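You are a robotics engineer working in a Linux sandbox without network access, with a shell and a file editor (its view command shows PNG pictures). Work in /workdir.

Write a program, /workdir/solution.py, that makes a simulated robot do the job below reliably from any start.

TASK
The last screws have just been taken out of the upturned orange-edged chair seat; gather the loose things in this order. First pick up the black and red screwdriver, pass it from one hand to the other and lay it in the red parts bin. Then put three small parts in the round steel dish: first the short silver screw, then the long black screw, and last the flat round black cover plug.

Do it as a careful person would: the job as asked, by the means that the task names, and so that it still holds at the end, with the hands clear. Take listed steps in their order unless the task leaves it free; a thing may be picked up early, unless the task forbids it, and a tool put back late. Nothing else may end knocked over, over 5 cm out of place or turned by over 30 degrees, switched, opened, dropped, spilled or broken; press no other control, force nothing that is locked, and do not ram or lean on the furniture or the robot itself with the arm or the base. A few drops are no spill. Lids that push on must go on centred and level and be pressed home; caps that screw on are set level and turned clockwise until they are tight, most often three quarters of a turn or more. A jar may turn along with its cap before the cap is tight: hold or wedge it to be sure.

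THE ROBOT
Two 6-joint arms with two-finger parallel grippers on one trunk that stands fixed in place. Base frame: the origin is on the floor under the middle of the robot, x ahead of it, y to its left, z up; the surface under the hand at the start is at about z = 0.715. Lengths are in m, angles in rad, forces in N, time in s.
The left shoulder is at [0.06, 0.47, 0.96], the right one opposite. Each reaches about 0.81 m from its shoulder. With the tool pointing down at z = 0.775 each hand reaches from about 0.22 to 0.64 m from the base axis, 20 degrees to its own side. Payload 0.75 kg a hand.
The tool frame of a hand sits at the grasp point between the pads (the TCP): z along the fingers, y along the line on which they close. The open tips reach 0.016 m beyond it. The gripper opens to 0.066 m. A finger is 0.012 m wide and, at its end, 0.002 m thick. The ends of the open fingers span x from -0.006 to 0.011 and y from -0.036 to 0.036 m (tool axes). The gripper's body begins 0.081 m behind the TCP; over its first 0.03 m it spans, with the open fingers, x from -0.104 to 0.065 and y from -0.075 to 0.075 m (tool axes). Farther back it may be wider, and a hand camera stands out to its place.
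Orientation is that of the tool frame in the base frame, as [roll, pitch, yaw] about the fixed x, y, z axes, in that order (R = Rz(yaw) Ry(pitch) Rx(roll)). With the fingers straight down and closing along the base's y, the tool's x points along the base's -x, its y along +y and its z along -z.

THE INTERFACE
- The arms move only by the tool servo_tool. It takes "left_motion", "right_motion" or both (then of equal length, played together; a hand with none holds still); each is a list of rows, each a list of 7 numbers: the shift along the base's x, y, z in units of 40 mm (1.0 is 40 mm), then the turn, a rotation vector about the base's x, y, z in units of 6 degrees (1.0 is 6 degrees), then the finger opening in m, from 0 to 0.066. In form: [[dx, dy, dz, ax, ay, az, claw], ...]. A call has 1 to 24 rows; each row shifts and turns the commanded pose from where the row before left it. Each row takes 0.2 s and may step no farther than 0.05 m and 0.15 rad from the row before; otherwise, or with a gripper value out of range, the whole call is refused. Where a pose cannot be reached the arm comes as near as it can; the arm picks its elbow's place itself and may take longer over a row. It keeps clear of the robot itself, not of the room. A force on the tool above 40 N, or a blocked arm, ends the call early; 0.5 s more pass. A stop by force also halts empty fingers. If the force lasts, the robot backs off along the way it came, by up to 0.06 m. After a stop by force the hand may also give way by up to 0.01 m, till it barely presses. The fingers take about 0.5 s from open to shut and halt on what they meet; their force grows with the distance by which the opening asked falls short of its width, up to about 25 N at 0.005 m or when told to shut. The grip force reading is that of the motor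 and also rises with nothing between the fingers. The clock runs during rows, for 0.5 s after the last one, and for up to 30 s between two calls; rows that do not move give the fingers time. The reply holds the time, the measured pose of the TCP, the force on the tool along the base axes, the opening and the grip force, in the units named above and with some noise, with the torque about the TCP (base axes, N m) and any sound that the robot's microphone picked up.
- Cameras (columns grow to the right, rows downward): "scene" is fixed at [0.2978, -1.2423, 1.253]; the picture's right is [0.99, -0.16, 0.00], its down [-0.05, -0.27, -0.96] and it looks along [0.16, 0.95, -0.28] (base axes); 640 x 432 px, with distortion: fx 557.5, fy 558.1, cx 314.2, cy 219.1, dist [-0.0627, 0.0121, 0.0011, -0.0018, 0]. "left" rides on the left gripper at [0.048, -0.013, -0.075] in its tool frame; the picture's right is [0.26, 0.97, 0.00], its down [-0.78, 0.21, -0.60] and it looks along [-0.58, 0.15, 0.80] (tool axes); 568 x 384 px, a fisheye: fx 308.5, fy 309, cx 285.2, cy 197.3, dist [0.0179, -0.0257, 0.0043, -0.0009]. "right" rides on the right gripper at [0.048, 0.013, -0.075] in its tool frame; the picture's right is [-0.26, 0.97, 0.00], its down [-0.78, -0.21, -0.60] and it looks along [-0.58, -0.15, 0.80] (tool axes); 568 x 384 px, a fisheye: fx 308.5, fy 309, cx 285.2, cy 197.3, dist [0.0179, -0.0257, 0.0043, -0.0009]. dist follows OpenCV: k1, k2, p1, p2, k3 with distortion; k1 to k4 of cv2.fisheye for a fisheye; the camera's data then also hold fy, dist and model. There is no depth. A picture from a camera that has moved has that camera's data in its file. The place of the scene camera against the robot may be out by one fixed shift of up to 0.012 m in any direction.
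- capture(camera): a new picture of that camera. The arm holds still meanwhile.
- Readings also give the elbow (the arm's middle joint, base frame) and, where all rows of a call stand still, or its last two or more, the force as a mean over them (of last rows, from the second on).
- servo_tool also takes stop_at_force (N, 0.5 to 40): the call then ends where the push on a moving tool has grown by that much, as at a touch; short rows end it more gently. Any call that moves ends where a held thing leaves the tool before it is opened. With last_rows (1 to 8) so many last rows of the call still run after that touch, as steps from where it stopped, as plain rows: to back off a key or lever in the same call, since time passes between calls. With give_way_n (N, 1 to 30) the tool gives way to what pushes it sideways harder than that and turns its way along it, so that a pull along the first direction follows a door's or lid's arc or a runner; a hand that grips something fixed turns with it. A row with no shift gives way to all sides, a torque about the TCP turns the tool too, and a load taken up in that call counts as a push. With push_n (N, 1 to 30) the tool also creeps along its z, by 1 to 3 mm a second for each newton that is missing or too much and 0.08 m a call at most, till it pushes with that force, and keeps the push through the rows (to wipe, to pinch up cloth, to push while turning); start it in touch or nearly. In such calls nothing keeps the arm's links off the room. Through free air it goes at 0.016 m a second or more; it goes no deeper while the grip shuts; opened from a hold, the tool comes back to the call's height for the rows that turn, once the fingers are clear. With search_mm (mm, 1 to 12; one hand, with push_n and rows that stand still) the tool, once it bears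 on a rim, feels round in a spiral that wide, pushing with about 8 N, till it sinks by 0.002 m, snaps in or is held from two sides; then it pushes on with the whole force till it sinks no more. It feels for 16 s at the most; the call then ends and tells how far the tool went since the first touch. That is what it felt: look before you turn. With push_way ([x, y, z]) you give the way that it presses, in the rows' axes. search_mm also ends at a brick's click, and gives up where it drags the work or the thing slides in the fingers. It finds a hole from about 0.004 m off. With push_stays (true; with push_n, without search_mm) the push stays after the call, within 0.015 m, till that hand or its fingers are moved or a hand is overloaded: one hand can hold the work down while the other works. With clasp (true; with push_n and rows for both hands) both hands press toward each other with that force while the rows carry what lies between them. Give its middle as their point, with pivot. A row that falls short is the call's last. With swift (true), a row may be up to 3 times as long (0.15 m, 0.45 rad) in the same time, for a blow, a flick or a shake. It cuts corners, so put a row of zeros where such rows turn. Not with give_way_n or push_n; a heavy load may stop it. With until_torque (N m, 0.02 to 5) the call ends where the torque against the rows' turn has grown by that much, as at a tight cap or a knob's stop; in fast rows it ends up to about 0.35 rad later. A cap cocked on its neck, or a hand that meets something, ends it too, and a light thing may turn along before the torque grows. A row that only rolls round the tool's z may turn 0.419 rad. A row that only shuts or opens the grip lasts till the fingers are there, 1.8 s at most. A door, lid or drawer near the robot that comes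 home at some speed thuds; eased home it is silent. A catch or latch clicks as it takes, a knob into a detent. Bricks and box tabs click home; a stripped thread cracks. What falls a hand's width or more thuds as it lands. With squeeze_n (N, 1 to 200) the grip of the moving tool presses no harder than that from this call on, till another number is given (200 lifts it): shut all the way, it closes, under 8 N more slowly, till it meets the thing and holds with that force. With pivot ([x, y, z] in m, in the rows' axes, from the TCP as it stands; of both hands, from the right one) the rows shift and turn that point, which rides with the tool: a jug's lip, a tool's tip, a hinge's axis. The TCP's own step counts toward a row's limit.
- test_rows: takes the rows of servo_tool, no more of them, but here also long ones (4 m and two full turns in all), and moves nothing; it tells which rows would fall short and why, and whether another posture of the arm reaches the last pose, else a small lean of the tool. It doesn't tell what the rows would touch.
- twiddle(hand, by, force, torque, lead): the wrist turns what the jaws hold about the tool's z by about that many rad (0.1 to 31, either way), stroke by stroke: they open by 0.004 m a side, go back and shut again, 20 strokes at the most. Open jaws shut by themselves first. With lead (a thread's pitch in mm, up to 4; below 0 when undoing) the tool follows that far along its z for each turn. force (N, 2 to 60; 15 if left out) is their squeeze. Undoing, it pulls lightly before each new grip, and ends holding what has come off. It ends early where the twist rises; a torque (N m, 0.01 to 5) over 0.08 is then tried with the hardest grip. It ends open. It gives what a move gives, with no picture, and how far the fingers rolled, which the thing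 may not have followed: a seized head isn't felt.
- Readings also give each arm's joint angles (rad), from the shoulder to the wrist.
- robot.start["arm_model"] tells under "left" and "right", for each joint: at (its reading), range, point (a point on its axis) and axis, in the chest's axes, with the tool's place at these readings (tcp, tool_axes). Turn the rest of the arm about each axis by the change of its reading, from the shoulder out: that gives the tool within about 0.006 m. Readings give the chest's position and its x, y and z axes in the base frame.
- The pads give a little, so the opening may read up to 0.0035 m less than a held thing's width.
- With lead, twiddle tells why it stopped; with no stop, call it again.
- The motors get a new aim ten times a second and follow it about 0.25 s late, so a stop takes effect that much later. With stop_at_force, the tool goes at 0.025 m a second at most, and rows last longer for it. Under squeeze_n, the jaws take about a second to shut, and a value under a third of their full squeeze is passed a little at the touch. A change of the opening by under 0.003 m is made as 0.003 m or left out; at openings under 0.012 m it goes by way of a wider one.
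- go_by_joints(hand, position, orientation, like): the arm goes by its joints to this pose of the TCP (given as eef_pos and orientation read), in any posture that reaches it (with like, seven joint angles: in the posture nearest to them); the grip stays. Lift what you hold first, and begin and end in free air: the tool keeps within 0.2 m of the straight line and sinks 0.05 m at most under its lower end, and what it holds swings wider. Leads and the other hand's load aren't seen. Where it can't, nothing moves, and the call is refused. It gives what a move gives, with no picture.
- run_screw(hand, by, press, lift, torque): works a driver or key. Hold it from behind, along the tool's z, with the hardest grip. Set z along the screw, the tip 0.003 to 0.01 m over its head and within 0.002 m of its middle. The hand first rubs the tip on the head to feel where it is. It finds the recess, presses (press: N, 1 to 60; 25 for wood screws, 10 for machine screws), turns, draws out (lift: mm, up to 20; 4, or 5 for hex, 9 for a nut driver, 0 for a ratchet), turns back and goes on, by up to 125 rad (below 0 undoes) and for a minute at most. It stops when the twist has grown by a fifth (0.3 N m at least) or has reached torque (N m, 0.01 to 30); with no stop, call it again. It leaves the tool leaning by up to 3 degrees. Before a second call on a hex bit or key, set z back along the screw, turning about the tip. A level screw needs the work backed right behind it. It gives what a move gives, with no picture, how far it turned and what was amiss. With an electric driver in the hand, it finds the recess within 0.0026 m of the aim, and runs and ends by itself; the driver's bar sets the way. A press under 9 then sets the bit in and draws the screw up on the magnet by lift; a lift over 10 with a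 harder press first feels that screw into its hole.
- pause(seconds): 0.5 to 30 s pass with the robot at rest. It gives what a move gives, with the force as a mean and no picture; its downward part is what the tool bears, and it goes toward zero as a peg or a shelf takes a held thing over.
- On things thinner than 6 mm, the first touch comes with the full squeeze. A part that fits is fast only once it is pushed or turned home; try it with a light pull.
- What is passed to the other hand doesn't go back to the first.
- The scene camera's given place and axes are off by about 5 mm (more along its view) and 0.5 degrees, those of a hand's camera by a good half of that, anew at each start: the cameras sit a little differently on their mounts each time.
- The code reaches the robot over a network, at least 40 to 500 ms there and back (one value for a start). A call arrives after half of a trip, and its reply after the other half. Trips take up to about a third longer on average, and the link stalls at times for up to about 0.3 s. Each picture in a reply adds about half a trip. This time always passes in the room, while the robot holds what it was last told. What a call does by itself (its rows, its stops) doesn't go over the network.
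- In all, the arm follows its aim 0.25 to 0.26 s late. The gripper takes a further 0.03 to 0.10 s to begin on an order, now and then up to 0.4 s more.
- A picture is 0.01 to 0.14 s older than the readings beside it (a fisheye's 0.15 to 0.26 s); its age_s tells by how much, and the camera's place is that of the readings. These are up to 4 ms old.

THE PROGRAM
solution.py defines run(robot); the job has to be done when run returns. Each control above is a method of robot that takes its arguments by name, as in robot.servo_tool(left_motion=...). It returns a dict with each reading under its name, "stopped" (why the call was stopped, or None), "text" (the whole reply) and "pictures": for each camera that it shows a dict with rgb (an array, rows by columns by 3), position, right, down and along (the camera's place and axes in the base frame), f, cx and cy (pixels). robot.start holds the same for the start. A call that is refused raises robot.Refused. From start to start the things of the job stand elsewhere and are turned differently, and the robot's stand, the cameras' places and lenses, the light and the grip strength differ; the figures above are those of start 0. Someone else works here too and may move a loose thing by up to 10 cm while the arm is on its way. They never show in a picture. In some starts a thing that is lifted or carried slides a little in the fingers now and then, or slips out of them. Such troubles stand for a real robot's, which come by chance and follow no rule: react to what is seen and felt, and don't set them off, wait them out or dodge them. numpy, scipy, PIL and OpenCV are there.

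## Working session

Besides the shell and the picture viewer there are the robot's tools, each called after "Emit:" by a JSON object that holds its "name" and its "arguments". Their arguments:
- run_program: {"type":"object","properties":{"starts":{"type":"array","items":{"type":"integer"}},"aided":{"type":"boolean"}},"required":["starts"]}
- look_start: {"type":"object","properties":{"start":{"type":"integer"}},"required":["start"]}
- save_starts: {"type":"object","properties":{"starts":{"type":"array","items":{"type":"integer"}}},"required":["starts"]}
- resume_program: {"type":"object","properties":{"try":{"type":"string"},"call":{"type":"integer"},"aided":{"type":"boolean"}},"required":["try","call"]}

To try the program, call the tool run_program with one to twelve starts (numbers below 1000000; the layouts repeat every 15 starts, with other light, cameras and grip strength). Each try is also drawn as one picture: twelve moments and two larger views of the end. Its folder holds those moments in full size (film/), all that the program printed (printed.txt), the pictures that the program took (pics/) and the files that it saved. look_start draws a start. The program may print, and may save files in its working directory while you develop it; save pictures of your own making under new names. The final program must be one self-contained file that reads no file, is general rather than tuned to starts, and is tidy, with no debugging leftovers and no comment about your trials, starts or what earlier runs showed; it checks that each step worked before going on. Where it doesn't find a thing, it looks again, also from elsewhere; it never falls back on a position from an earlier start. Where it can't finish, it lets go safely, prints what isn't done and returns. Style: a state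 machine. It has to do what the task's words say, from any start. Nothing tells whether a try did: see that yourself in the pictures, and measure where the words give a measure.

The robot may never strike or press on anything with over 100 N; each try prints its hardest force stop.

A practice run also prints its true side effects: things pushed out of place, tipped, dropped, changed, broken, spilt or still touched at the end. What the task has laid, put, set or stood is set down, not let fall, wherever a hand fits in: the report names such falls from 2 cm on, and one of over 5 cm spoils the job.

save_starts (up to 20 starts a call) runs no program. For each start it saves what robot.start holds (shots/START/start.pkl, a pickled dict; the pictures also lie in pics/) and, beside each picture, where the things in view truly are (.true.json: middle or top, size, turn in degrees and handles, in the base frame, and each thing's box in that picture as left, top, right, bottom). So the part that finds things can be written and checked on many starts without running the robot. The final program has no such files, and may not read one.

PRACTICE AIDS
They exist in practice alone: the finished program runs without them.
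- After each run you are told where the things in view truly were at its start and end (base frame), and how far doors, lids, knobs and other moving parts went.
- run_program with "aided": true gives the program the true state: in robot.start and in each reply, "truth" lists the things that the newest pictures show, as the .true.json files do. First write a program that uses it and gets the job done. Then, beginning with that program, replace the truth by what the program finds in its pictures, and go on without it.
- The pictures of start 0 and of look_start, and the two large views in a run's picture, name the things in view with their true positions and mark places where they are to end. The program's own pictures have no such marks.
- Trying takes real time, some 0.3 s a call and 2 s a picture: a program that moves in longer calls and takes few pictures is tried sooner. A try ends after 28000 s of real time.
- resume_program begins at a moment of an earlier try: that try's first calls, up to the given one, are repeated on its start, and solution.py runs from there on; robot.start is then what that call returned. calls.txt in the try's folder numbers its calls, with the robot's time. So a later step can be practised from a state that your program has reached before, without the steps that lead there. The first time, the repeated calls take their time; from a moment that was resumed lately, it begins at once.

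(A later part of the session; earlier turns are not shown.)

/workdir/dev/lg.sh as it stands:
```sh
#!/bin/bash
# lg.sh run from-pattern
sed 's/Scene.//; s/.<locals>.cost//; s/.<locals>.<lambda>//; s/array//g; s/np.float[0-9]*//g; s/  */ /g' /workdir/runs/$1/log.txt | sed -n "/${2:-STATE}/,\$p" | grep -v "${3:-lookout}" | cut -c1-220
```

Emit:
{"name": "run_program", "arguments": {"starts": [57,58,59,60,61,62,63,64,65,66,67,68]}}

```text
start 57: the program ran to its end; ended at 479 s after 172 calls; force stops 0; side effects: none; picture: runs/031_start57/film.png
truly, at the start (base frame, m): cross-head screwdriver middle [0.534, 0.268, 0.808], turned -172.0 degrees; parts bin middle [0.602, -0.271, 0.777], turned -171.0 degrees; short screw middle [0.368, 0.2, 0.802], turned -90.0 degrees; parts dish middle [0.39, -0.213, 0.727], turned -55.0 degrees; long screw middle [0.387, 0.08, 0.8], turned -90.0 degrees; cover plug middle [0.229, 0.05, 0.719], turned 177.0 degrees; front left wheel pair middle [0.35, 0.918, 0.964], turned to 0.0 degrees (shut 0.0, open 360.0); castor middle [0.373, 0.933, 0.965], turned -70.0 degrees; front right castor hole middle [0.587, 0.903, 0.981], turned to 0.0 degrees (shut 0.0, open 360.0); castor middle [0.293, 1.025, 0.965], turned -120.0 degrees; front right wheel pair middle [0.266, 1.032, 0.964], turned to 0.0 degrees (shut 0.0, open 360.0); washer middle [0.268, -0.25, 0.716], turned -90.0 degrees; front left armrest hole middle [0.326, 0.316, 0.787], slid to -0.0 (shut 0.0, open 0.0)
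truly, at the end (base frame, m): cross-head screwdriver middle [0.625, -0.299, 0.791], turned -82.0 degrees; parts bin middle [0.603, -0.271, 0.778], turned -171.0 degrees; short screw middle [0.402, -0.226, 0.727], turned -128.0 degrees; parts dish middle [0.39, -0.213, 0.727], turned -55.0 degrees; long screw middle [0.376, -0.195, 0.724], turned -27.0 degrees; cover plug middle [0.374, -0.23, 0.723], turned 105.0 degrees; washer middle [0.268, -0.25, 0.716], turned -90.0 degrees; seat plate middle [0.595, -0.635, 0.746], turned -90.0 degrees; tilt tension knob middle [0.647, -0.635, 0.764], turned to 0.0 degrees (shut 0.0, open 720.0); chair seat middle [0.552, 0.21, 0.763], turned -90.0 degrees
truly, parts that move: front left wheel pair turns from 0 (shut) to 360 (open) degrees: 0 at the start, 0 to 0 on the way, 0 at the end; front right castor hole turns from 0 (shut) to 360 (open) degrees: 0 at the start, 0 to 0 on the way, 0 at the end; front right wheel pair turns from 0 (shut) to 360 (open) degrees: 0 at the start, 0 to 0 on the way, 0 at the end; front left armrest hole slides from 0 (shut) to 0 (open) mm: -0 at the start, -0 to -0 on the way, -0 at the end; tilt tension knob turns from 0 (shut) to 720 (open) degrees: 0 at the start, 0 to 0 on the way, 0 at the end; front right armrest hole slides from 0 (shut) to 0 (open) mm: -0 at the start, -0 to -0 on the way, -0 at the end; front left plate hole slides from 0 (shut) to 0 (open) mm: -0 at the start, -0 to -0 on the way, -0 at the end; front right plate hole slides from 0 (shut) to 0 (open) mm: -0 at the start, -0 to -0 on the way, -0 at the end
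All put away.

start 58: the program ran to its end; ended at 401 s after 150 calls; force stops 0; side effects: none; picture: runs/031_start58/film.png
truly, at the start (base frame, m): cross-head screwdriver middle [0.557, 0.268, 0.808], turned -172.0 degrees; parts bin middle [0.639, -0.237, 0.777], turned 138.0 degrees; short screw middle [0.391, 0.2, 0.802], turned -90.0 degrees; parts dish middle [0.32, -0.159, 0.727], turned 67.0 degrees; long screw middle [0.41, 0.08, 0.8], turned -90.0 degrees; cover plug middle [0.268, 0.033, 0.719], turned -167.0 degrees; front right armrest hole middle [0.349, 0.104, 0.787], slid to -0.0 (shut 0.0, open 0.0); washer middle [0.291, -0.25, 0.716], turned -90.0 degrees; chair seat middle [0.575, 0.21, 0.763], turned -90.0 degrees
truly, at the end (base frame, m): cross-head screwdriver middle [0.635, -0.281, 0.793], turned -133.0 degrees; parts bin middle [0.642, -0.236, 0.778], turned 138.0 degrees; short screw middle [0.316, -0.144, 0.724], turned -28.0 degrees; parts dish middle [0.32, -0.16, 0.727], turned 67.0 degrees; long screw middle [0.323, -0.17, 0.724], turned -28.0 degrees; cover plug middle [0.294, -0.164, 0.723], turned 147.0 degrees; washer middle [0.291, -0.25, 0.716], turned -90.0 degrees; chair seat middle [0.575, 0.21, 0.763], turned -90.0 degrees; seat plate middle [0.645, -0.635, 0.746], turned -90.0 degrees
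truly, parts that move: front right armrest hole slides from 0 (shut) to 0 (open) mm: -0 at the start, -0 to -0 on the way, -0 at the end; front left plate hole slides from 0 (shut) to 0 (open) mm: -0 at the start, -0 to -0 on the way, -0 at the end; front right plate hole slides from 0 (shut) to 0 (open) mm: -0 at the start, -0 to -0 on the way, -0 at the end; front left armrest hole slides from 0 (shut) to 0 (open) mm: -0 at the start, -0 to -0 on the way, -0 at the end; back right armrest hole slides from 0 (shut) to 0 (open) mm: -0 at the start, -0 to -0 on the way, -0 at the end; back left armrest hole slides from 0 (shut) to 0 (open) mm: -0 at the start, -0 to -0 on the way, -0 at the end; tilt tension knob turns from 0 (shut) to 720 (open) degrees: 0 at the start, 0 to 0 on the way, 0 at the end; back right plate hole slides from 0 (shut) to 0 (open) mm: -0 at the start, -0 to -0 on the way, -0 at the end
All put away.

start 59: the program ran to its end; ended at 418 s after 141 calls; force stops 0; side effects: none; picture: runs/031_start59/film.png
truly, at the start (base frame, m): cross-head screwdriver middle [0.616, 0.143, 0.808], turned -172.0 degrees; parts bin middle [0.606, -0.389, 0.777], turned 57.0 degrees; short screw middle [0.45, 0.075, 0.802], turned -90.0 degrees; parts dish middle [0.383, -0.253, 0.727], turned -93.0 degrees; long screw middle [0.469, -0.045, 0.8], turned -90.0 degrees; cover plug middle [0.299, -0.134, 0.719], turned -163.0 degrees; front left wheel pair middle [0.4, 0.868, 0.964], turned to 0.0 degrees (shut 0.0, open 360.0); castor middle [0.423, 0.883, 0.965], turned -70.0 degrees; front right castor hole middle [0.637, 0.853, 0.981], turned to 0.0 degrees (shut 0.0, open 360.0); castor middle [0.343, 0.975, 0.965],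 turned -120.0 degrees; front right wheel pair middle [0.316, 0.982, 0.964], turned to 0.0 degrees (shut 0.0, open 360.0); washer middle [0.35, -0.375, 0.716], turned -90.0 degrees
truly, at the end (base frame, m): cross-head screwdriver middle [0.618, -0.41, 0.761], turned -19.0 degrees; parts bin middle [0.606, -0.389, 0.778], turned 57.0 degrees; short screw middle [0.373, -0.235, 0.724], turned -120.0 degrees; parts dish middle [0.385, -0.255, 0.727], turned -93.0 degrees; long screw middle [0.41, -0.258, 0.724], turned -59.0 degrees; cover plug middle [0.381, -0.273, 0.723], turned 173.0 degrees; washer middle [0.35, -0.375, 0.716], turned -90.0 degrees; back left armrest hole middle [0.572, 0.247, 0.787], slid to -0.0002 (shut 0.0, open 0.0); front left wheel pair middle [0.4, 0.868, 0.964], turned to 0.0 degrees (shut 0.0, open 360.0)
truly, parts that move: front left wheel pair turns from 0 (shut) to 360 (open) degrees: 0 at the start, 0 to 0 on the way, 0 at the end; front right castor hole turns from 0 (shut) to 360 (open) degrees: 0 at the start, 0 to 0 on the way, 0 at the end; front right wheel pair turns from 0 (shut) to 360 (open) degrees: 0 at the start, 0 to 0 on the way, 0 at the end; front left plate hole slides from 0 (shut) to 0 (open) mm: -0 at the start, -0.2 to -0 on the way, -0.2 at the end; front left armrest hole slides from 0 (shut) to 0 (open) mm: -0 at the start, -0 to -0 on the way, -0 at the end; front right plate hole slides from 0 (shut) to 0 (open) mm: -0 at the start, -0.2 to -0 on the way, -0.2 at the end; back right armrest hole slides from 0 (shut) to 0 (open) mm: -0 at the start, -0.2 to -0 on the way, -0.2 at the end; front right armrest hole slides from 0 (shut) to 0 (open) mm: -0 at the start, -0.2 to -0 on the way, -0.2 at the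 end
All put away.

start 60: the program ran to its end; ended at 398 s after 149 calls; force stops 0; side effects: none; picture: runs/031_start60/film.png
truly, at the start (base frame, m): cross-head screwdriver middle [0.61, 0.218, 0.808], turned -172.0 degrees; parts bin middle [0.678, -0.238, 0.777], turned -153.0 degrees; short screw middle [0.444, 0.15, 0.802], turned -90.0 degrees; parts dish middle [0.358, -0.21, 0.727], turned 178.0 degrees; long screw middle [0.463, 0.03, 0.8], turned -90.0 degrees; cover plug middle [0.323, -0.032, 0.719], turned -94.0 degrees; front left wheel pair middle [0.45, 0.868, 0.964], turned to 0.0 degrees (shut 0.0, open 360.0); castor middle [0.473, 0.883, 0.965], turned -70.0 degrees; front right wheel pair middle [0.366, 0.982, 0.964], turned to 0.0 degrees (shut 0.0, open 360.0); castor middle [0.393, 0.975, 0.965], turned -120.0 degrees; front right castor hole middle [0.687, 0.853, 0.981], turned to 0.0 degrees (shut 0.0, open 360.0); washer middle [0.344, -0.3, 0.716], turned -90.0 degrees
truly, at the end (base frame, m): cross-head screwdriver middle [0.693, -0.196, 0.807], turned 25.0 degrees; parts bin middle [0.678, -0.238, 0.778], turned -153.0 degrees; short screw middle [0.375, -0.225, 0.724], turned -25.0 degrees; parts dish middle [0.358, -0.21, 0.727], turned 178.0 degrees; long screw middle [0.371, -0.194, 0.724], turned -99.0 degrees; cover plug middle [0.339, -0.218, 0.723], turned -112.0 degrees; washer middle [0.344, -0.3, 0.716], turned -90.0 degrees; front left wheel pair middle [0.45, 0.868, 0.964], turned to 0.0 degrees (shut 0.0, open 360.0); castor middle [0.473, 0.883, 0.965], turned -70.0 degrees
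truly, parts that move: front left wheel pair turns from 0 (shut) to 360 (open) degrees: 0 at the start, 0 to 0 on the way, 0 at the end; front right wheel pair turns from 0 (shut) to 360 (open) degrees: 0 at the start, 0 to 0 on the way, 0 at the end; front right castor hole turns from 0 (shut) to 360 (open) degrees: 0 at the start, 0 to 0 on the way, 0 at the end; front left armrest hole slides from 0 (shut) to 0 (open) mm: -0 at the start, -0.1 to -0 on the way, -0.1 at the end; front right plate hole slides from 0 (shut) to 0 (open) mm: -0 at the start, -0.1 to -0 on the way, -0.1 at the end; front right armrest hole slides from 0 (shut) to 0 (open) mm: -0 at the start, -0.1 to -0 on the way, -0.1 at the end; back right armrest hole slides from 0 (shut) to 0 (open) mm: -0 at the start, -0.1 to -0 on the way, -0.1 at the end; front left plate hole slides from 0 (shut) to 0 (open) mm: -0 at the start, -0.1 to -0 on the way, -0.1 at the end
All put away.

start 61: the program ran to its end; ended at 617 s after 205 calls; force stops 0; side effects: none; picture: runs/031_start61/film.png
truly, at the start (base frame, m): cross-head screwdriver middle [0.616, 0.259, 0.808], turned -172.0 degrees; parts bin middle [0.767, -0.244, 0.777], turned 22.0 degrees; short screw middle [0.45, 0.191, 0.802], turned -90.0 degrees; parts dish middle [0.299, -0.155, 0.727], turned 31.0 degrees; long screw middle [0.469, 0.071, 0.8], turned -90.0 degrees; cover plug middle [0.25, 0.011, 0.719], turned 92.0 degrees; front left wheel pair middle [0.4, 1.018, 0.964], turned to 0.0 degrees (shut 0.0, open 360.0); castor middle [0.423, 1.034, 0.965], turned -70.0 degrees; washer middle [0.35, -0.259, 0.716], turned -90.0 degrees; front right castor hole middle [0.637, 1.003, 0.981],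 turned to 0.0 degrees (shut 0.0, open 360.0); castor middle [0.343, 1.125, 0.965], turned -120.0 degrees; front right wheel pair middle [0.316, 1.132, 0.964], turned to 0.0 degrees (shut 0.0, open 360.0)
truly, at the end (base frame, m): cross-head screwdriver middle [0.771, -0.18, 0.836], turned 107.0 degrees; parts bin middle [0.792, -0.236, 0.777], turned 27.0 degrees; short screw middle [0.299, -0.168, 0.724], turned -176.0 degrees; parts dish middle [0.297, -0.157, 0.727], turned 31.0 degrees; long screw middle [0.285, -0.137, 0.724], turned -13.0 degrees; cover plug middle [0.318, -0.143, 0.723], turned 108.0 degrees; washer middle [0.35, -0.259, 0.716], turned -90.0 degrees; seat plate middle [0.645, -0.536, 0.746], turned -90.0 degrees; tilt tension knob middle [0.697, -0.535, 0.764], turned to 0.0 degrees (shut 0.0, open 720.0); height lever middle [0.6, -0.717, 0.746], turned to -0.0 degrees (shut 0.0, open 6.0)
truly, parts that move: front left wheel pair turns from 0 (shut) to 360 (open) degrees: 0 at the start, 0 to 0 on the way, 0 at the end; front right castor hole turns from 0 (shut) to 360 (open) degrees: 0 at the start, 0 to 0 on the way, 0 at the end; front right wheel pair turns from 0 (shut) to 360 (open) degrees: 0 at the start, 0 to 0 on the way, 0 at the end; tilt tension knob turns from 0 (shut) to 720 (open) degrees: 0 at the start, 0 to 0 on the way, 0 at the end; front right plate hole slides from 0 (shut) to 0 (open) mm: -0 at the start, -0.1 to -0 on the way, -0.1 at the end; front left armrest hole slides from 0 (shut) to 0 (open) mm: -0 at the start, -0.1 to -0 on the way, -0.1 at the end; front right armrest hole slides from 0 (shut) to 0 (open) mm: -0 at the start, -0.1 to -0 on the way, -0.1 at the end; front left plate hole slides from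 0 (shut) to 0 (open) mm: -0 at the start, -0.1 to -0 on the way, -0.1 at the end
lay_driver: the right arm stopped short (stopped in row 10 (right hand): the held thing left the tool; the commanded pose is now the measured one)
check_driver: the screwdriver is not in the bin
lay_driver: the bin seems to have moved
All put away.

start 62: the program ran to its end; ended at 377 s after 129 calls; force stops 0; side effects: none; picture: runs/031_start62/film.png
truly, at the start (base frame, m): cross-head screwdriver middle [0.566, 0.181, 0.808], turned -172.0 degrees; parts bin middle [0.643, -0.264, 0.777], turned -68.0 degrees; short screw middle [0.4, 0.113, 0.802], turned -90.0 degrees; parts dish middle [0.343, -0.197, 0.727], turned 89.0 degrees; long screw middle [0.419, -0.007, 0.8], turned -90.0 degrees; cover plug middle [0.264, -0.029, 0.719], turned -162.0 degrees; front left wheel pair middle [0.35, 0.868, 0.964], turned to 0.0 degrees (shut 0.0, open 360.0); castor middle [0.373, 0.884, 0.965], turned -70.0 degrees; front right castor hole middle [0.587, 0.853, 0.981], turned to 0.0 degrees (shut 0.0, open 360.0); castor middle [0.293, 0.975, 0.965], turned -120.0 degrees; front right wheel pair middle [0.266, 0.982, 0.964], turned to 0.0 degrees (shut 0.0, open 360.0); washer middle [0.3, -0.337, 0.716], turned -90.0 degrees; front right armrest hole middle [0.358, 0.017, 0.787], slid to -0.0 (shut 0.0, open 0.0)
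truly, at the end (base frame, m): cross-head screwdriver middle [0.624, -0.259, 0.761], turned -164.0 degrees; parts bin middle [0.643, -0.264, 0.778], turned -68.0 degrees; short screw middle [0.357, -0.177, 0.727], turned -64.0 degrees; parts dish middle [0.343, -0.197, 0.727], turned 89.0 degrees; long screw middle [0.364, -0.206, 0.724], turned -57.0 degrees; cover plug middle [0.322, -0.201, 0.723], turned -162.0 degrees; washer middle [0.3, -0.337, 0.716], turned -90.0 degrees; back left armrest hole middle [0.522, 0.285, 0.787], slid to -0.0001 (shut 0.0, open 0.0); front left wheel pair middle [0.35, 0.868, 0.964], turned to 0.0 degrees (shut 0.0, open 360.0); castor middle [0.373, 0.884, 0.965], turned -70.0 degrees; seat plate middle [0.595, -0.685, 0.746], turned -90.0 degrees; tilt tension knob middle [0.647, -0.685, 0.764], turned to 0.0 degrees (shut 0.0, open 720.0)
truly, parts that move: front left wheel pair turns from 0 (shut) to 360 (open) degrees: 0 at the start, 0 to 0 on the way, 0 at the end; front right castor hole turns from 0 (shut) to 360 (open) degrees: 0 at the start, 0 to 0 on the way, 0 at the end; front right wheel pair turns from 0 (shut) to 360 (open) degrees: 0 at the start, 0 to 0 on the way, 0 at the end; front right armrest hole slides from 0 (shut) to 0 (open) mm: -0 at the start, -0.1 to -0 on the way, -0.1 at the end; front left plate hole slides from 0 (shut) to 0 (open) mm: -0 at the start, -0.1 to -0 on the way, -0.1 at the end; front left armrest hole slides from 0 (shut) to 0 (open) mm: -0 at the start, -0 to -0 on the way, -0 at the end; front right plate hole slides from 0 (shut) to 0 (open) mm: -0 at the start, -0.1 to -0 on the way, -0.1 at the end; back right armrest hole slides from 0 (shut) to 0 (open) mm: -0 at the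 start, -0.1 to -0 on the way, -0.1 at the end
All put away.

start 63: the program ran to its end; ended at 436 s after 162 calls; force stops 0; side effects: none; picture: runs/031_start63/film.png
truly, at the start (base frame, m): cross-head screwdriver middle [0.616, 0.212, 0.808], turned -172.0 degrees; parts bin middle [0.679, -0.298, 0.777], turned 31.0 degrees; short screw middle [0.45, 0.144, 0.802], turned -90.0 degrees; parts dish middle [0.423, -0.173, 0.727], turned 117.0 degrees; long screw middle [0.469, 0.024, 0.8], turned -90.0 degrees; cover plug middle [0.338, -0.055, 0.719], turned -173.0 degrees; front left wheel pair middle [0.4, 0.918, 0.964], turned to 0.0 degrees (shut 0.0, open 360.0); castor middle [0.423, 0.934, 0.965], turned -70.0 degrees; washer middle [0.35, -0.306, 0.716], turned -90.0 degrees; front right castor hole middle [0.637, 0.903, 0.981], turned to 0.0 degrees (shut 0.0, open 360.0); castor middle [0.343, 1.025, 0.965], turned -120.0 degrees; front right wheel pair middle [0.316, 1.032, 0.964], turned to 0.0 degrees (shut 0.0, open 360.0)
truly, at the end (base frame, m): cross-head screwdriver middle [0.704, -0.272, 0.808], turned 29.0 degrees; parts bin middle [0.679, -0.298, 0.778], turned 31.0 degrees; short screw middle [0.45, -0.174, 0.724], turned -140.0 degrees; parts dish middle [0.423, -0.173, 0.727], turned 117.0 degrees; long screw middle [0.434, -0.15, 0.724], turned -92.0 degrees; cover plug middle [0.414, -0.19, 0.723], turned 172.0 degrees; washer middle [0.35, -0.306, 0.716], turned -90.0 degrees; seat plate middle [0.645, -0.635, 0.746], turned -90.0 degrees
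truly, parts that move: front left wheel pair turns from 0 (shut) to 360 (open) degrees: 0 at the start, 0 to 0 on the way, 0 at the end; front right castor hole turns from 0 (shut) to 360 (open) degrees: 0 at the start, 0 to 0 on the way, 0 at the end; front right wheel pair turns from 0 (shut) to 360 (open) degrees: 0 at the start, 0 to 0 on the way, 0 at the end; front left armrest hole slides from 0 (shut) to 0 (open) mm: -0 at the start, -0.2 to -0 on the way, -0.2 at the end; front right plate hole slides from 0 (shut) to 0 (open) mm: -0 at the start, -0 to -0 on the way, -0 at the end; front right armrest hole slides from 0 (shut) to 0 (open) mm: -0 at the start, -0.2 to -0 on the way, -0.2 at the end; back right armrest hole slides from 0 (shut) to 0 (open) mm: -0 at the start, -0.2 to -0 on the way, -0.2 at the end; front left plate hole slides from 0 (shut) to 0 (open) mm: -0 at the start, -0.2 to -0 on the way, -0.2 at the end
All put away.

start 64: the program ran to its end; ended at 571 s after 199 calls; force stops 0; side effects: none; picture: runs/031_start64/film.png
truly, at the start (base frame, m): cross-head screwdriver middle [0.566, 0.166, 0.808], turned -172.0 degrees; parts bin middle [0.682, -0.322, 0.777], turned -171.0 degrees; short screw middle [0.4, 0.098, 0.802], turned -90.0 degrees; parts dish middle [0.381, -0.247, 0.727], turned -60.0 degrees; long screw middle [0.419, -0.022, 0.8], turned -90.0 degrees; cover plug middle [0.256, -0.055, 0.719], turned -134.0 degrees; chair seat middle [0.584, 0.108, 0.763], turned -90.0 degrees; washer middle [0.3, -0.352, 0.716], turned -90.0 degrees
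truly, at the end (base frame, m): cross-head screwdriver middle [0.714, -0.323, 0.807], turned 7.0 degrees; parts bin middle [0.682, -0.322, 0.778], turned -171.0 degrees; short screw middle [0.394, -0.267, 0.724], turned 143.0 degrees; parts dish middle [0.385, -0.252, 0.727], turned -59.0 degrees; long screw middle [0.379, -0.229, 0.724], turned -57.0 degrees; cover plug middle [0.363, -0.258, 0.723], turned -153.0 degrees; washer middle [0.3, -0.352, 0.716], turned -90.0 degrees; back left armrest hole middle [0.522, 0.27, 0.787], slid to -0.0002 (shut 0.0, open 0.0); front left plate hole middle [0.448, 0.176, 0.787], slid to -0.0002 (shut 0.0, open 0.0); seat plate middle [0.595, -0.685, 0.746], turned -90.0 degrees; tilt tension knob middle [0.647, -0.685, 0.764], turned to 0.0 degrees (shut 0.0, open 720.0)
truly, parts that move: front left plate hole slides from 0 (shut) to 0 (open) mm: -0 at the start, -0.2 to -0 on the way, -0.2 at the end; front left armrest hole slides from 0 (shut) to 0 (open) mm: -0 at the start, -0.2 to -0 on the way, -0.2 at the end; front right plate hole slides from 0 (shut) to 0 (open) mm: -0 at the start, -0.2 to -0 on the way, -0.2 at the end; back right armrest hole slides from 0 (shut) to 0 (open) mm: -0 at the start, -0.2 to -0 on the way, -0.2 at the end; back left armrest hole slides from 0 (shut) to 0 (open) mm: -0 at the start, -0.2 to -0 on the way, -0.2 at the end; front right armrest hole slides from 0 (shut) to 0 (open) mm: -0 at the start, -0.2 to -0 on the way, -0.2 at the end; tilt tension knob turns from 0 (shut) to 720 (open) degrees: 0 at the start, 0 to 0 on the way, 0 at the end; back right plate hole slides from 0 (shut) to 0 (open) mm: -0 at the start, -0.1 to -0 on the way, -0.1 at the end
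hand_over: the left arm stopped short (stopped in row 4 (left hand): the held thing left the tool; the commanded pose is now the measured one)
pick_driver: the screwdriver is no longer where it was
All put away.

start 65: the program ran to its end; ended at 353 s after 129 calls; force stops 0; side effects: none; picture: runs/031_start65/film.png
truly, at the start (base frame, m): cross-head screwdriver middle [0.566, 0.157, 0.808], turned -172.0 degrees; parts bin middle [0.691, -0.323, 0.777], turned -39.0 degrees; short screw middle [0.4, 0.089, 0.802], turned -90.0 degrees; parts dish middle [0.345, -0.258, 0.727], turned 138.0 degrees; long screw middle [0.419, -0.031, 0.8], turned -90.0 degrees; cover plug middle [0.282, -0.014, 0.719], turned 44.0 degrees; front left wheel pair middle [0.35, 0.868, 0.964], turned to 0.0 degrees (shut 0.0, open 360.0); castor middle [0.373, 0.884, 0.965], turned -70.0 degrees; front right castor hole middle [0.587, 0.853, 0.981], turned to 0.0 degrees (shut 0.0, open 360.0); castor middle [0.293, 0.975, 0.965], turned -120.0 degrees; front right wheel pair middle [0.266, 0.982, 0.964], turned to 0.0 degrees (shut 0.0, open 360.0); washer middle [0.3, -0.361, 0.716], turned -90.0 degrees; front right armrest hole middle [0.358, -0.007, 0.787], slid to -0.0 (shut 0.0, open 0.0)
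truly, at the end (base frame, m): cross-head screwdriver middle [0.671, -0.349, 0.762], turned -146.0 degrees; parts bin middle [0.691, -0.323, 0.778], turned -39.0 degrees; short screw middle [0.332, -0.292, 0.727], turned -55.0 degrees; parts dish middle [0.345, -0.258, 0.727], turned 138.0 degrees; long screw middle [0.362, -0.272, 0.724], turned -56.0 degrees; cover plug middle [0.356, -0.243, 0.723], turned 78.0 degrees; washer middle [0.3, -0.361, 0.716], turned -90.0 degrees; back left armrest hole middle [0.522, 0.261, 0.787], slid to -0.0002 (shut 0.0, open 0.0); front left wheel pair middle [0.35, 0.868, 0.964], turned to 0.0 degrees (shut 0.0, open 360.0); castor middle [0.373, 0.884, 0.965], turned -70.0 degrees; seat plate middle [0.595, -0.685, 0.746], turned -90.0 degrees; tilt tension knob middle [0.647, -0.685, 0.764], turned to 0.0 degrees (shut 0.0, open 720.0)
truly, parts that move: front left wheel pair turns from 0 (shut) to 360 (open) degrees: 0 at the start, 0 to 0 on the way, 0 at the end; front right castor hole turns from 0 (shut) to 360 (open) degrees: 0 at the start, 0 to 0 on the way, 0 at the end; front right wheel pair turns from 0 (shut) to 360 (open) degrees: 0 at the start, 0 to 0 on the way, 0 at the end; front right armrest hole slides from 0 (shut) to 0 (open) mm: -0 at the start, -0.2 to -0 on the way, -0.2 at the end; front left plate hole slides from 0 (shut) to 0 (open) mm: -0 at the start, -0.2 to -0 on the way, -0.2 at the end; front left armrest hole slides from 0 (shut) to 0 (open) mm: -0 at the start, -0 to -0 on the way, -0 at the end; front right plate hole slides from 0 (shut) to 0 (open) mm: -0 at the start, -0.1 to -0 on the way, -0.1 at the end; back right armrest hole slides from 0 (shut) to 0 (open) mm: -0 at the start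, -0.1 to -0 on the way, -0.1 at the end
All put away.

start 66: the program ran to its end; ended at 510 s after 193 calls; force stops 0; side effects: none; picture: runs/031_start66/film.png
truly, at the start (base frame, m): cross-head screwdriver middle [0.716, 0.268, 0.808], turned -172.0 degrees; parts bin middle [0.713, -0.304, 0.777], turned -89.0 degrees; short screw middle [0.55, 0.2, 0.802], turned -90.0 degrees; parts dish middle [0.467, -0.162, 0.727], turned 168.0 degrees; long screw middle [0.569, 0.08, 0.8], turned -90.0 degrees; cover plug middle [0.313, -0.102, 0.719], turned 15.0 degrees; front left wheel pair middle [0.4, 0.918, 0.964], turned to 0.0 degrees (shut 0.0, open 360.0); castor middle [0.423, 0.934, 0.965], turned -70.0 degrees; castor middle [0.343, 1.025, 0.965], turned -120.0 degrees; front right wheel pair middle [0.316, 1.032, 0.964], turned to 0.0 degrees (shut 0.0, open 360.0); front right castor hole middle [0.637, 0.903, 0.981], turned to 0.0 degrees (shut 0.0, open 360.0); washer middle [0.45, -0.25, 0.716], turned -90.0 degrees
truly, at the end (base frame, m): cross-head screwdriver middle [0.667, -0.273, 0.807], turned 88.0 degrees; parts bin middle [0.713, -0.304, 0.778], turned -89.0 degrees; short screw middle [0.462, -0.144, 0.724], turned -29.0 degrees; parts dish middle [0.467, -0.162, 0.727], turned 169.0 degrees; long screw middle [0.47, -0.189, 0.724], turned 133.0 degrees; cover plug middle [0.446, -0.169, 0.723], turned 0.0 degrees; washer middle [0.45, -0.25, 0.716], turned -90.0 degrees; seat plate middle [0.645, -0.635, 0.746], turned -90.0 degrees
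truly, parts that move: front left wheel pair turns from 0 (shut) to 360 (open) degrees: 0 at the start, 0 to 0 on the way, 0 at the end; front right wheel pair turns from 0 (shut) to 360 (open) degrees: 0 at the start, 0 to 0 on the way, 0 at the end; front right castor hole turns from 0 (shut) to 360 (open) degrees: 0 at the start, 0 to 0 on the way, 0 at the end; front right armrest hole slides from 0 (shut) to 0 (open) mm: -0 at the start, -0.2 to -0 on the way, -0.2 at the end; front left armrest hole slides from 0 (shut) to 0 (open) mm: -0 at the start, -0.2 to -0 on the way, -0.2 at the end; tilt tension knob turns from 0 (shut) to 720 (open) degrees: 0 at the start, 0 to 0 on the way, 0 at the end; front left plate hole slides from 0 (shut) to 0 (open) mm: -0 at the start, -0.2 to -0 on the way, -0.2 at the end; front right plate hole slides from 0 (shut) to 0 (open) mm: -0 at the start, -0 to -0 on the way, -0 at the end
pick_part: the right fingers shut to 0 mm, which is no proper hold
All put away.

start 67: the program ran to its end; ended at 464 s after 165 calls; force stops 1, the hardest at 40 N; side effects: none; picture: runs/031_start67/film.png
truly, at the start (base frame, m): cross-head screwdriver middle [0.58, 0.268, 0.808], turned -172.0 degrees; parts bin middle [0.625, -0.233, 0.777], turned -129.0 degrees; short screw middle [0.414, 0.2, 0.802], turned -90.0 degrees; parts dish middle [0.371, -0.132, 0.727], turned 90.0 degrees; long screw middle [0.433, 0.08, 0.8], turned -90.0 degrees; cover plug middle [0.251, -0.043, 0.719], turned 78.0 degrees; front left wheel pair middle [0.4, 0.918, 0.964], turned to 0.0 degrees (shut 0.0, open 360.0); castor middle [0.423, 0.934, 0.965], turned -70.0 degrees; washer middle [0.314, -0.25, 0.716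], turned -90.0 degrees; castor middle [0.343, 1.025, 0.965], turned -120.0 degrees; front right wheel pair middle [0.316, 1.032, 0.964], turned to 0.0 degrees (shut 0.0, open 360.0); front right castor hole middle [0.637, 0.903, 0.981], turned to 0.0 degrees (shut 0.0, open 360.0)
truly, at the end (base frame, m): cross-head screwdriver middle [0.658, -0.247, 0.792], turned -36.0 degrees; parts bin middle [0.625, -0.233, 0.778], turned -129.0 degrees; short screw middle [0.36, -0.121, 0.724], turned -122.0 degrees; parts dish middle [0.371, -0.132, 0.727], turned 90.0 degrees; long screw middle [0.398, -0.129, 0.724], turned -93.0 degrees; cover plug middle [0.378, -0.15, 0.723], turned 92.0 degrees; washer middle [0.314, -0.25, 0.716], turned -90.0 degrees; seat plate middle [0.645, -0.635, 0.746], turned -90.0 degrees; chair seat middle [0.598, 0.21, 0.763], turned -90.0 degrees
truly, parts that move: front left wheel pair turns from 0 (shut) to 360 (open) degrees: 0 at the start, 0 to 0 on the way, 0 at the end; front right wheel pair turns from 0 (shut) to 360 (open) degrees: 0 at the start, 0 to 0 on the way, 0 at the end; front right castor hole turns from 0 (shut) to 360 (open) degrees: 0 at the start, 0 to 0 on the way, 0 at the end; front left plate hole slides from 0 (shut) to 0 (open) mm: -0 at the start, -0 to -0 on the way, -0 at the end; front right plate hole slides from 0 (shut) to 0 (open) mm: -0 at the start, -0 to -0 on the way, -0 at the end; front left armrest hole slides from 0 (shut) to 0 (open) mm: -0 at the start, -0 to -0 on the way, -0 at the end; back right armrest hole slides from 0 (shut) to 0 (open) mm: -0 at the start, -0 to -0 on the way, -0 at the end; front right armrest hole slides from 0 (shut) to 0 (open) mm: -0 at the start, -0 to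 -0 on the way, -0 at the end
pick_part: the right arm stopped short (stopped in row 4 (right hand): the force on the tool passed its limit at 40 N (the readings are from after the stop); the commanded pose is now the measured one)
All put away.

start 68: the program ran to its end; ended at 484 s after 164 calls; force stops 0; side effects: none; picture: runs/031_start68/film.png
truly, at the start (base frame, m): cross-head screwdriver middle [0.616, 0.22, 0.808], turned -172.0 degrees; parts bin middle [0.73, -0.208, 0.777], turned -66.0 degrees; short screw middle [0.45, 0.152, 0.802], turned -90.0 degrees; parts dish middle [0.432, -0.198, 0.727], turned -21.0 degrees; long screw middle [0.469, 0.032, 0.8], turned -90.0 degrees; cover plug middle [0.322, -0.221, 0.719], turned 174.0 degrees; front left wheel pair middle [0.4, 0.918, 0.964], turned to 0.0 degrees (shut 0.0, open 360.0); castor middle [0.423, 0.933, 0.965], turned -70.0 degrees; front right castor hole middle [0.637, 0.903, 0.981], turned to 0.0 degrees (shut 0.0, open 360.0); castor middle [0.343, 1.025, 0.965], turned -120.0 degrees; front right wheel pair middle [0.316, 1.032, 0.964], turned to 0.0 degrees (shut 0.0, open 360.0); washer middle [0.35, -0.298, 0.716], turned -90.0 degrees
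truly, at the end (base frame, m): cross-head screwdriver middle [0.689, -0.26, 0.806], turned -61.0 degrees; parts bin middle [0.73, -0.208, 0.778], turned -66.0 degrees; short screw middle [0.411, -0.194, 0.727], turned -136.0 degrees; parts dish middle [0.432, -0.198, 0.727], turned -21.0 degrees; long screw middle [0.455, -0.183, 0.724], turned -99.0 degrees; cover plug middle [0.445, -0.215, 0.723], turned 167.0 degrees; washer middle [0.35, -0.298, 0.716], turned -90.0 degrees; seat plate middle [0.645, -0.635, 0.746], turned -90.0 degrees
truly, parts that move: front left wheel pair turns from 0 (shut) to 360 (open) degrees: 0 at the start, 0 to 0 on the way, 0 at the end; front right castor hole turns from 0 (shut) to 360 (open) degrees: 0 at the start, 0 to 0 on the way, 0 at the end; front right wheel pair turns from 0 (shut) to 360 (open) degrees: 0 at the start, 0 to 0 on the way, 0 at the end; front left armrest hole slides from 0 (shut) to 0 (open) mm: -0 at the start, -0 to -0 on the way, -0 at the end; front right plate hole slides from 0 (shut) to 0 (open) mm: -0 at the start, -0 to -0 on the way, -0 at the end; front right armrest hole slides from 0 (shut) to 0 (open) mm: -0 at the start, -0 to -0 on the way, -0 at the end; back right armrest hole slides from 0 (shut) to 0 (open) mm: -0 at the start, -0 to -0 on the way, -0 at the end; front left plate hole slides from 0 (shut) to 0 (open) mm: -0 at the start, -0 to -0 on the way, -0 at the end
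All put away.
```

```bash
cd /workdir/dev && ./lg.sh 031_start61 "STATE lay_driver" | sed '/STATE find_part/q'; ./lg.sh 031_start67 "STATE find_part" | grep -B12 -A16 '!!'
```

```text
[46 151] STATE lay_driver
[47 151] bin change 0
[51 165] bin agree 0.997
[51 165] bin (([ 0.7671, -0.2488, 0.715 ]), 21, 7)
[51 165] cheapest plan_laying 1.86 [ 2.044 0.037 0.11 -0.123 0.296 0. 0.203] 7154
[54 202] bin change 0
[54 202] rest [ 0.7824 -0.1987 0.8054] [13.9216 44.5897]
[55 202] sag [0.8362 0.0677 0. ]
[57 207] sag [ 0.8485 0.0812 -0. ]
[58 211] !! stopped in row 10 (right hand): the held thing left the tool; the commanded pose is now the measured one ["right joints allow a turn about the tool's z of: [1.745, -4.538]", 'stopped in row 10 (right hand): t
[58 211] TROUBLE the right arm stopped short (stopped in row 10 (right hand): the held thing left the tool; the commanded pose is now the measured one)
[58 211] STATE recover
[62 221] STATE check_driver
[65 229] bin agree 0.999
[65 229] bin (([ 0.7666, -0.2485, 0.715 ]), 21, 8)
[65 229] handle area 0
[66 233] !! None ["right joints allow a turn about the tool's z of: [3.142, -2.793]", 'heard: thud'] [27.7, 4.2, 0.6]
[67 233] bin agree 0.998
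[67 233] bin (([ 0.7673, -0.2479, 0.715 ]), 21, 9)
[67 233] handle area 0
[69 237] bin agree 0.999
[69 237] bin (([ 0.7666, -0.2481, 0.715 ]), 21, 10)
[69 237] handle area 0
[69 237] TROUBLE the screwdriver is not in the bin
[69 237] STATE recover
[70 240] STATE find_driver
[72 242] STATE pick_driver
[72 242] cheapest pinch 0.26 [1.275 0.203] 476
[74 248] still there [0.5629 0.1422]
[75 251] approach 0.03 [-2.4 -2.1 -3.6]
[76 253] approach 0.01 [-1.5 0.1 0.4]
[77 255] approach 0.0 [-0.3 -0.3 -0.1]
[78 258] gap right 0.0243
[79 261] STATE lay_driver
[80 261] bin change 0
[83 268] bin agree 0.773
[83 268] bin (([ 0.7895, -0.2454, 0.715 ]), 25, 1)
[85 272] bin agree 0.996
[85 272] bin (([ 0.7897, -0.2451, 0.715 ]), 24, 2)
[87 278] bin agree 0.99
[87 278] bin (([ 0.7892, -0.2452, 0.715 ]), 25, 3)
[87 278] cheapest plan_laying 2.74 [2.086 0.055 0.112 0.003 0.363 0.008 0.055] 7154
[90 318] bin change 1804
[90 318] TROUBLE the bin seems to have moved
[90 318] STATE recover
[91 319] STATE lay_driver
[92 319] bin change 0
[95 328] bin agree 1.0
[95 328] bin (([ 0.7896, -0.245 , 0.715 ]), 25, 1)
[97 331] bin agree 0.996
[97 331] bin (([ 0.7894, -0.2449, 0.715 ]), 25, 2)
[99 337] bin agree 0.994
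[99 337] bin (([ 0.7891, -0.2455, 0.715 ]), 25, 3)
[99 337] cheapest plan_laying 2.72 [2.03 0.055 0.111 0.02 0.363 0.008 0.049] 7154
[102 376] bin change 0
[102 376] rest [ 0.795 -0.1831 0.8052] [25.9072 44.4595]
[103 376] sag [ 0.7479 0.1421 -0.0022]
[105 381] sag [ 0.7978 0.0835 -0.0002]
[107 387] arc err [0.0558 0.0679 2.601 ] 88
[108 390] arc err [ 3.6188 0.1051 12.1068] 85
[109 391] arc err [ 1.6739 -0.3582 7.2676] 76
[110 393] arc err [ 0.9884 -0.6366 3.0929] 65
[111 395] arc err [-0.6347 -0.2306 -1.3687] 54
[112 397] arc err [-2.0174 0.4105 -4.9908] 42
[113 399] arc err [-1.8589 0.3395 -5.8675] 29
[114 401] arc err [-0.7248 -0.8329 -2.5169] 17
[115 404] arc err [ 1.0069 -1.4298 2.6094] 3
[117 410] STATE check_driver
[120 418] bin agree 0.985
[120 418] bin (([ 0.7893, -0.2438, 0.715 ]), 26, 4)
[120 418] handle area 1315
[120 418] STATE find_part
[128 380] contents 152 337 190
[128 380] STATE find_part
[130 384] sight [(([ 0.2501, -0.0421, 0.7162]), ([0., 0., 1.]), (0.98))]
[132 388] sight [(([ 0.2466, -0.0422, 0.7228]), ([-0., -0., -1.]), (0.82))]
[134 392] sight [(([ 0.2496, -0.042 , 0.7162]), ([0., 0., 1.]), (0.97))]
[134 392] joined [ 0.2498 -0.042 0.7162] [0. 0. 1.] 0.969303407342359
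[134 392] STATE pick_part
[134 392] cheapest pinch 0.01 [-0.493 -0.053] 532
[136 397] shift [-0.4993 -0.0488 0. ] 1
[137 400] approach 0.03 [-0.2 0.2 -0.5]
[138 402] approach 0.01 [ 0.9 -0.1 -0.2]
[139 404] approach 0.0 [ 0.6 -0.8 -1.1]
[140 406] !! stopped in row 4 (right hand): the force on the tool passed its limit at 40 N (the readings are from after the stop); the commanded pose is now the measured one ["right joints allow a turn about the tool's z
[140 406] TROUBLE the right arm stopped short (stopped in row 4 (right hand): the force on the tool passed its limit at 40 N (the readings are from after the stop); the commanded pose is now the measured one)
[140 406] STATE recover
[144 416] STATE find_part
[146 419] sight [(([ 0.2488, -0.0418, 0.7162]), ([0., 0., 1.]), (0.97))]
[148 422] sight [(([ 0.2465, -0.0418, 0.7228]), ([-0., -0., -1.]), (0.82))]
[148 422] joined [ 0.2472 -0.0416 0.7228] [-0. -0. -1.] 0.8502150980341939
[148 422] STATE pick_part
[148 422] cheapest pinch 0.02 [-0.525 -0.071] 420
[150 427] shift [ 0.4243 -1.0928 0. ] 1
[151 430] approach 0.03 [-2. -1.6 -0.6]
[152 432] approach 0.01 [-0.2 -1.1 -0.9]
[153 434] approach 0.0 [ 0.6 -0.4 -0. ]
[154 438] gap right 0.0148
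[155 439] STATE lay_part
[155 439] cheapest dish_pose 0.0 [ 0.021 -1.381 0.005 0.01 ] 560
[157 443] dish [Dish(place=([ 0.3713, -0.1303, 0.717 ]), score=0.8555569592927197)]
```

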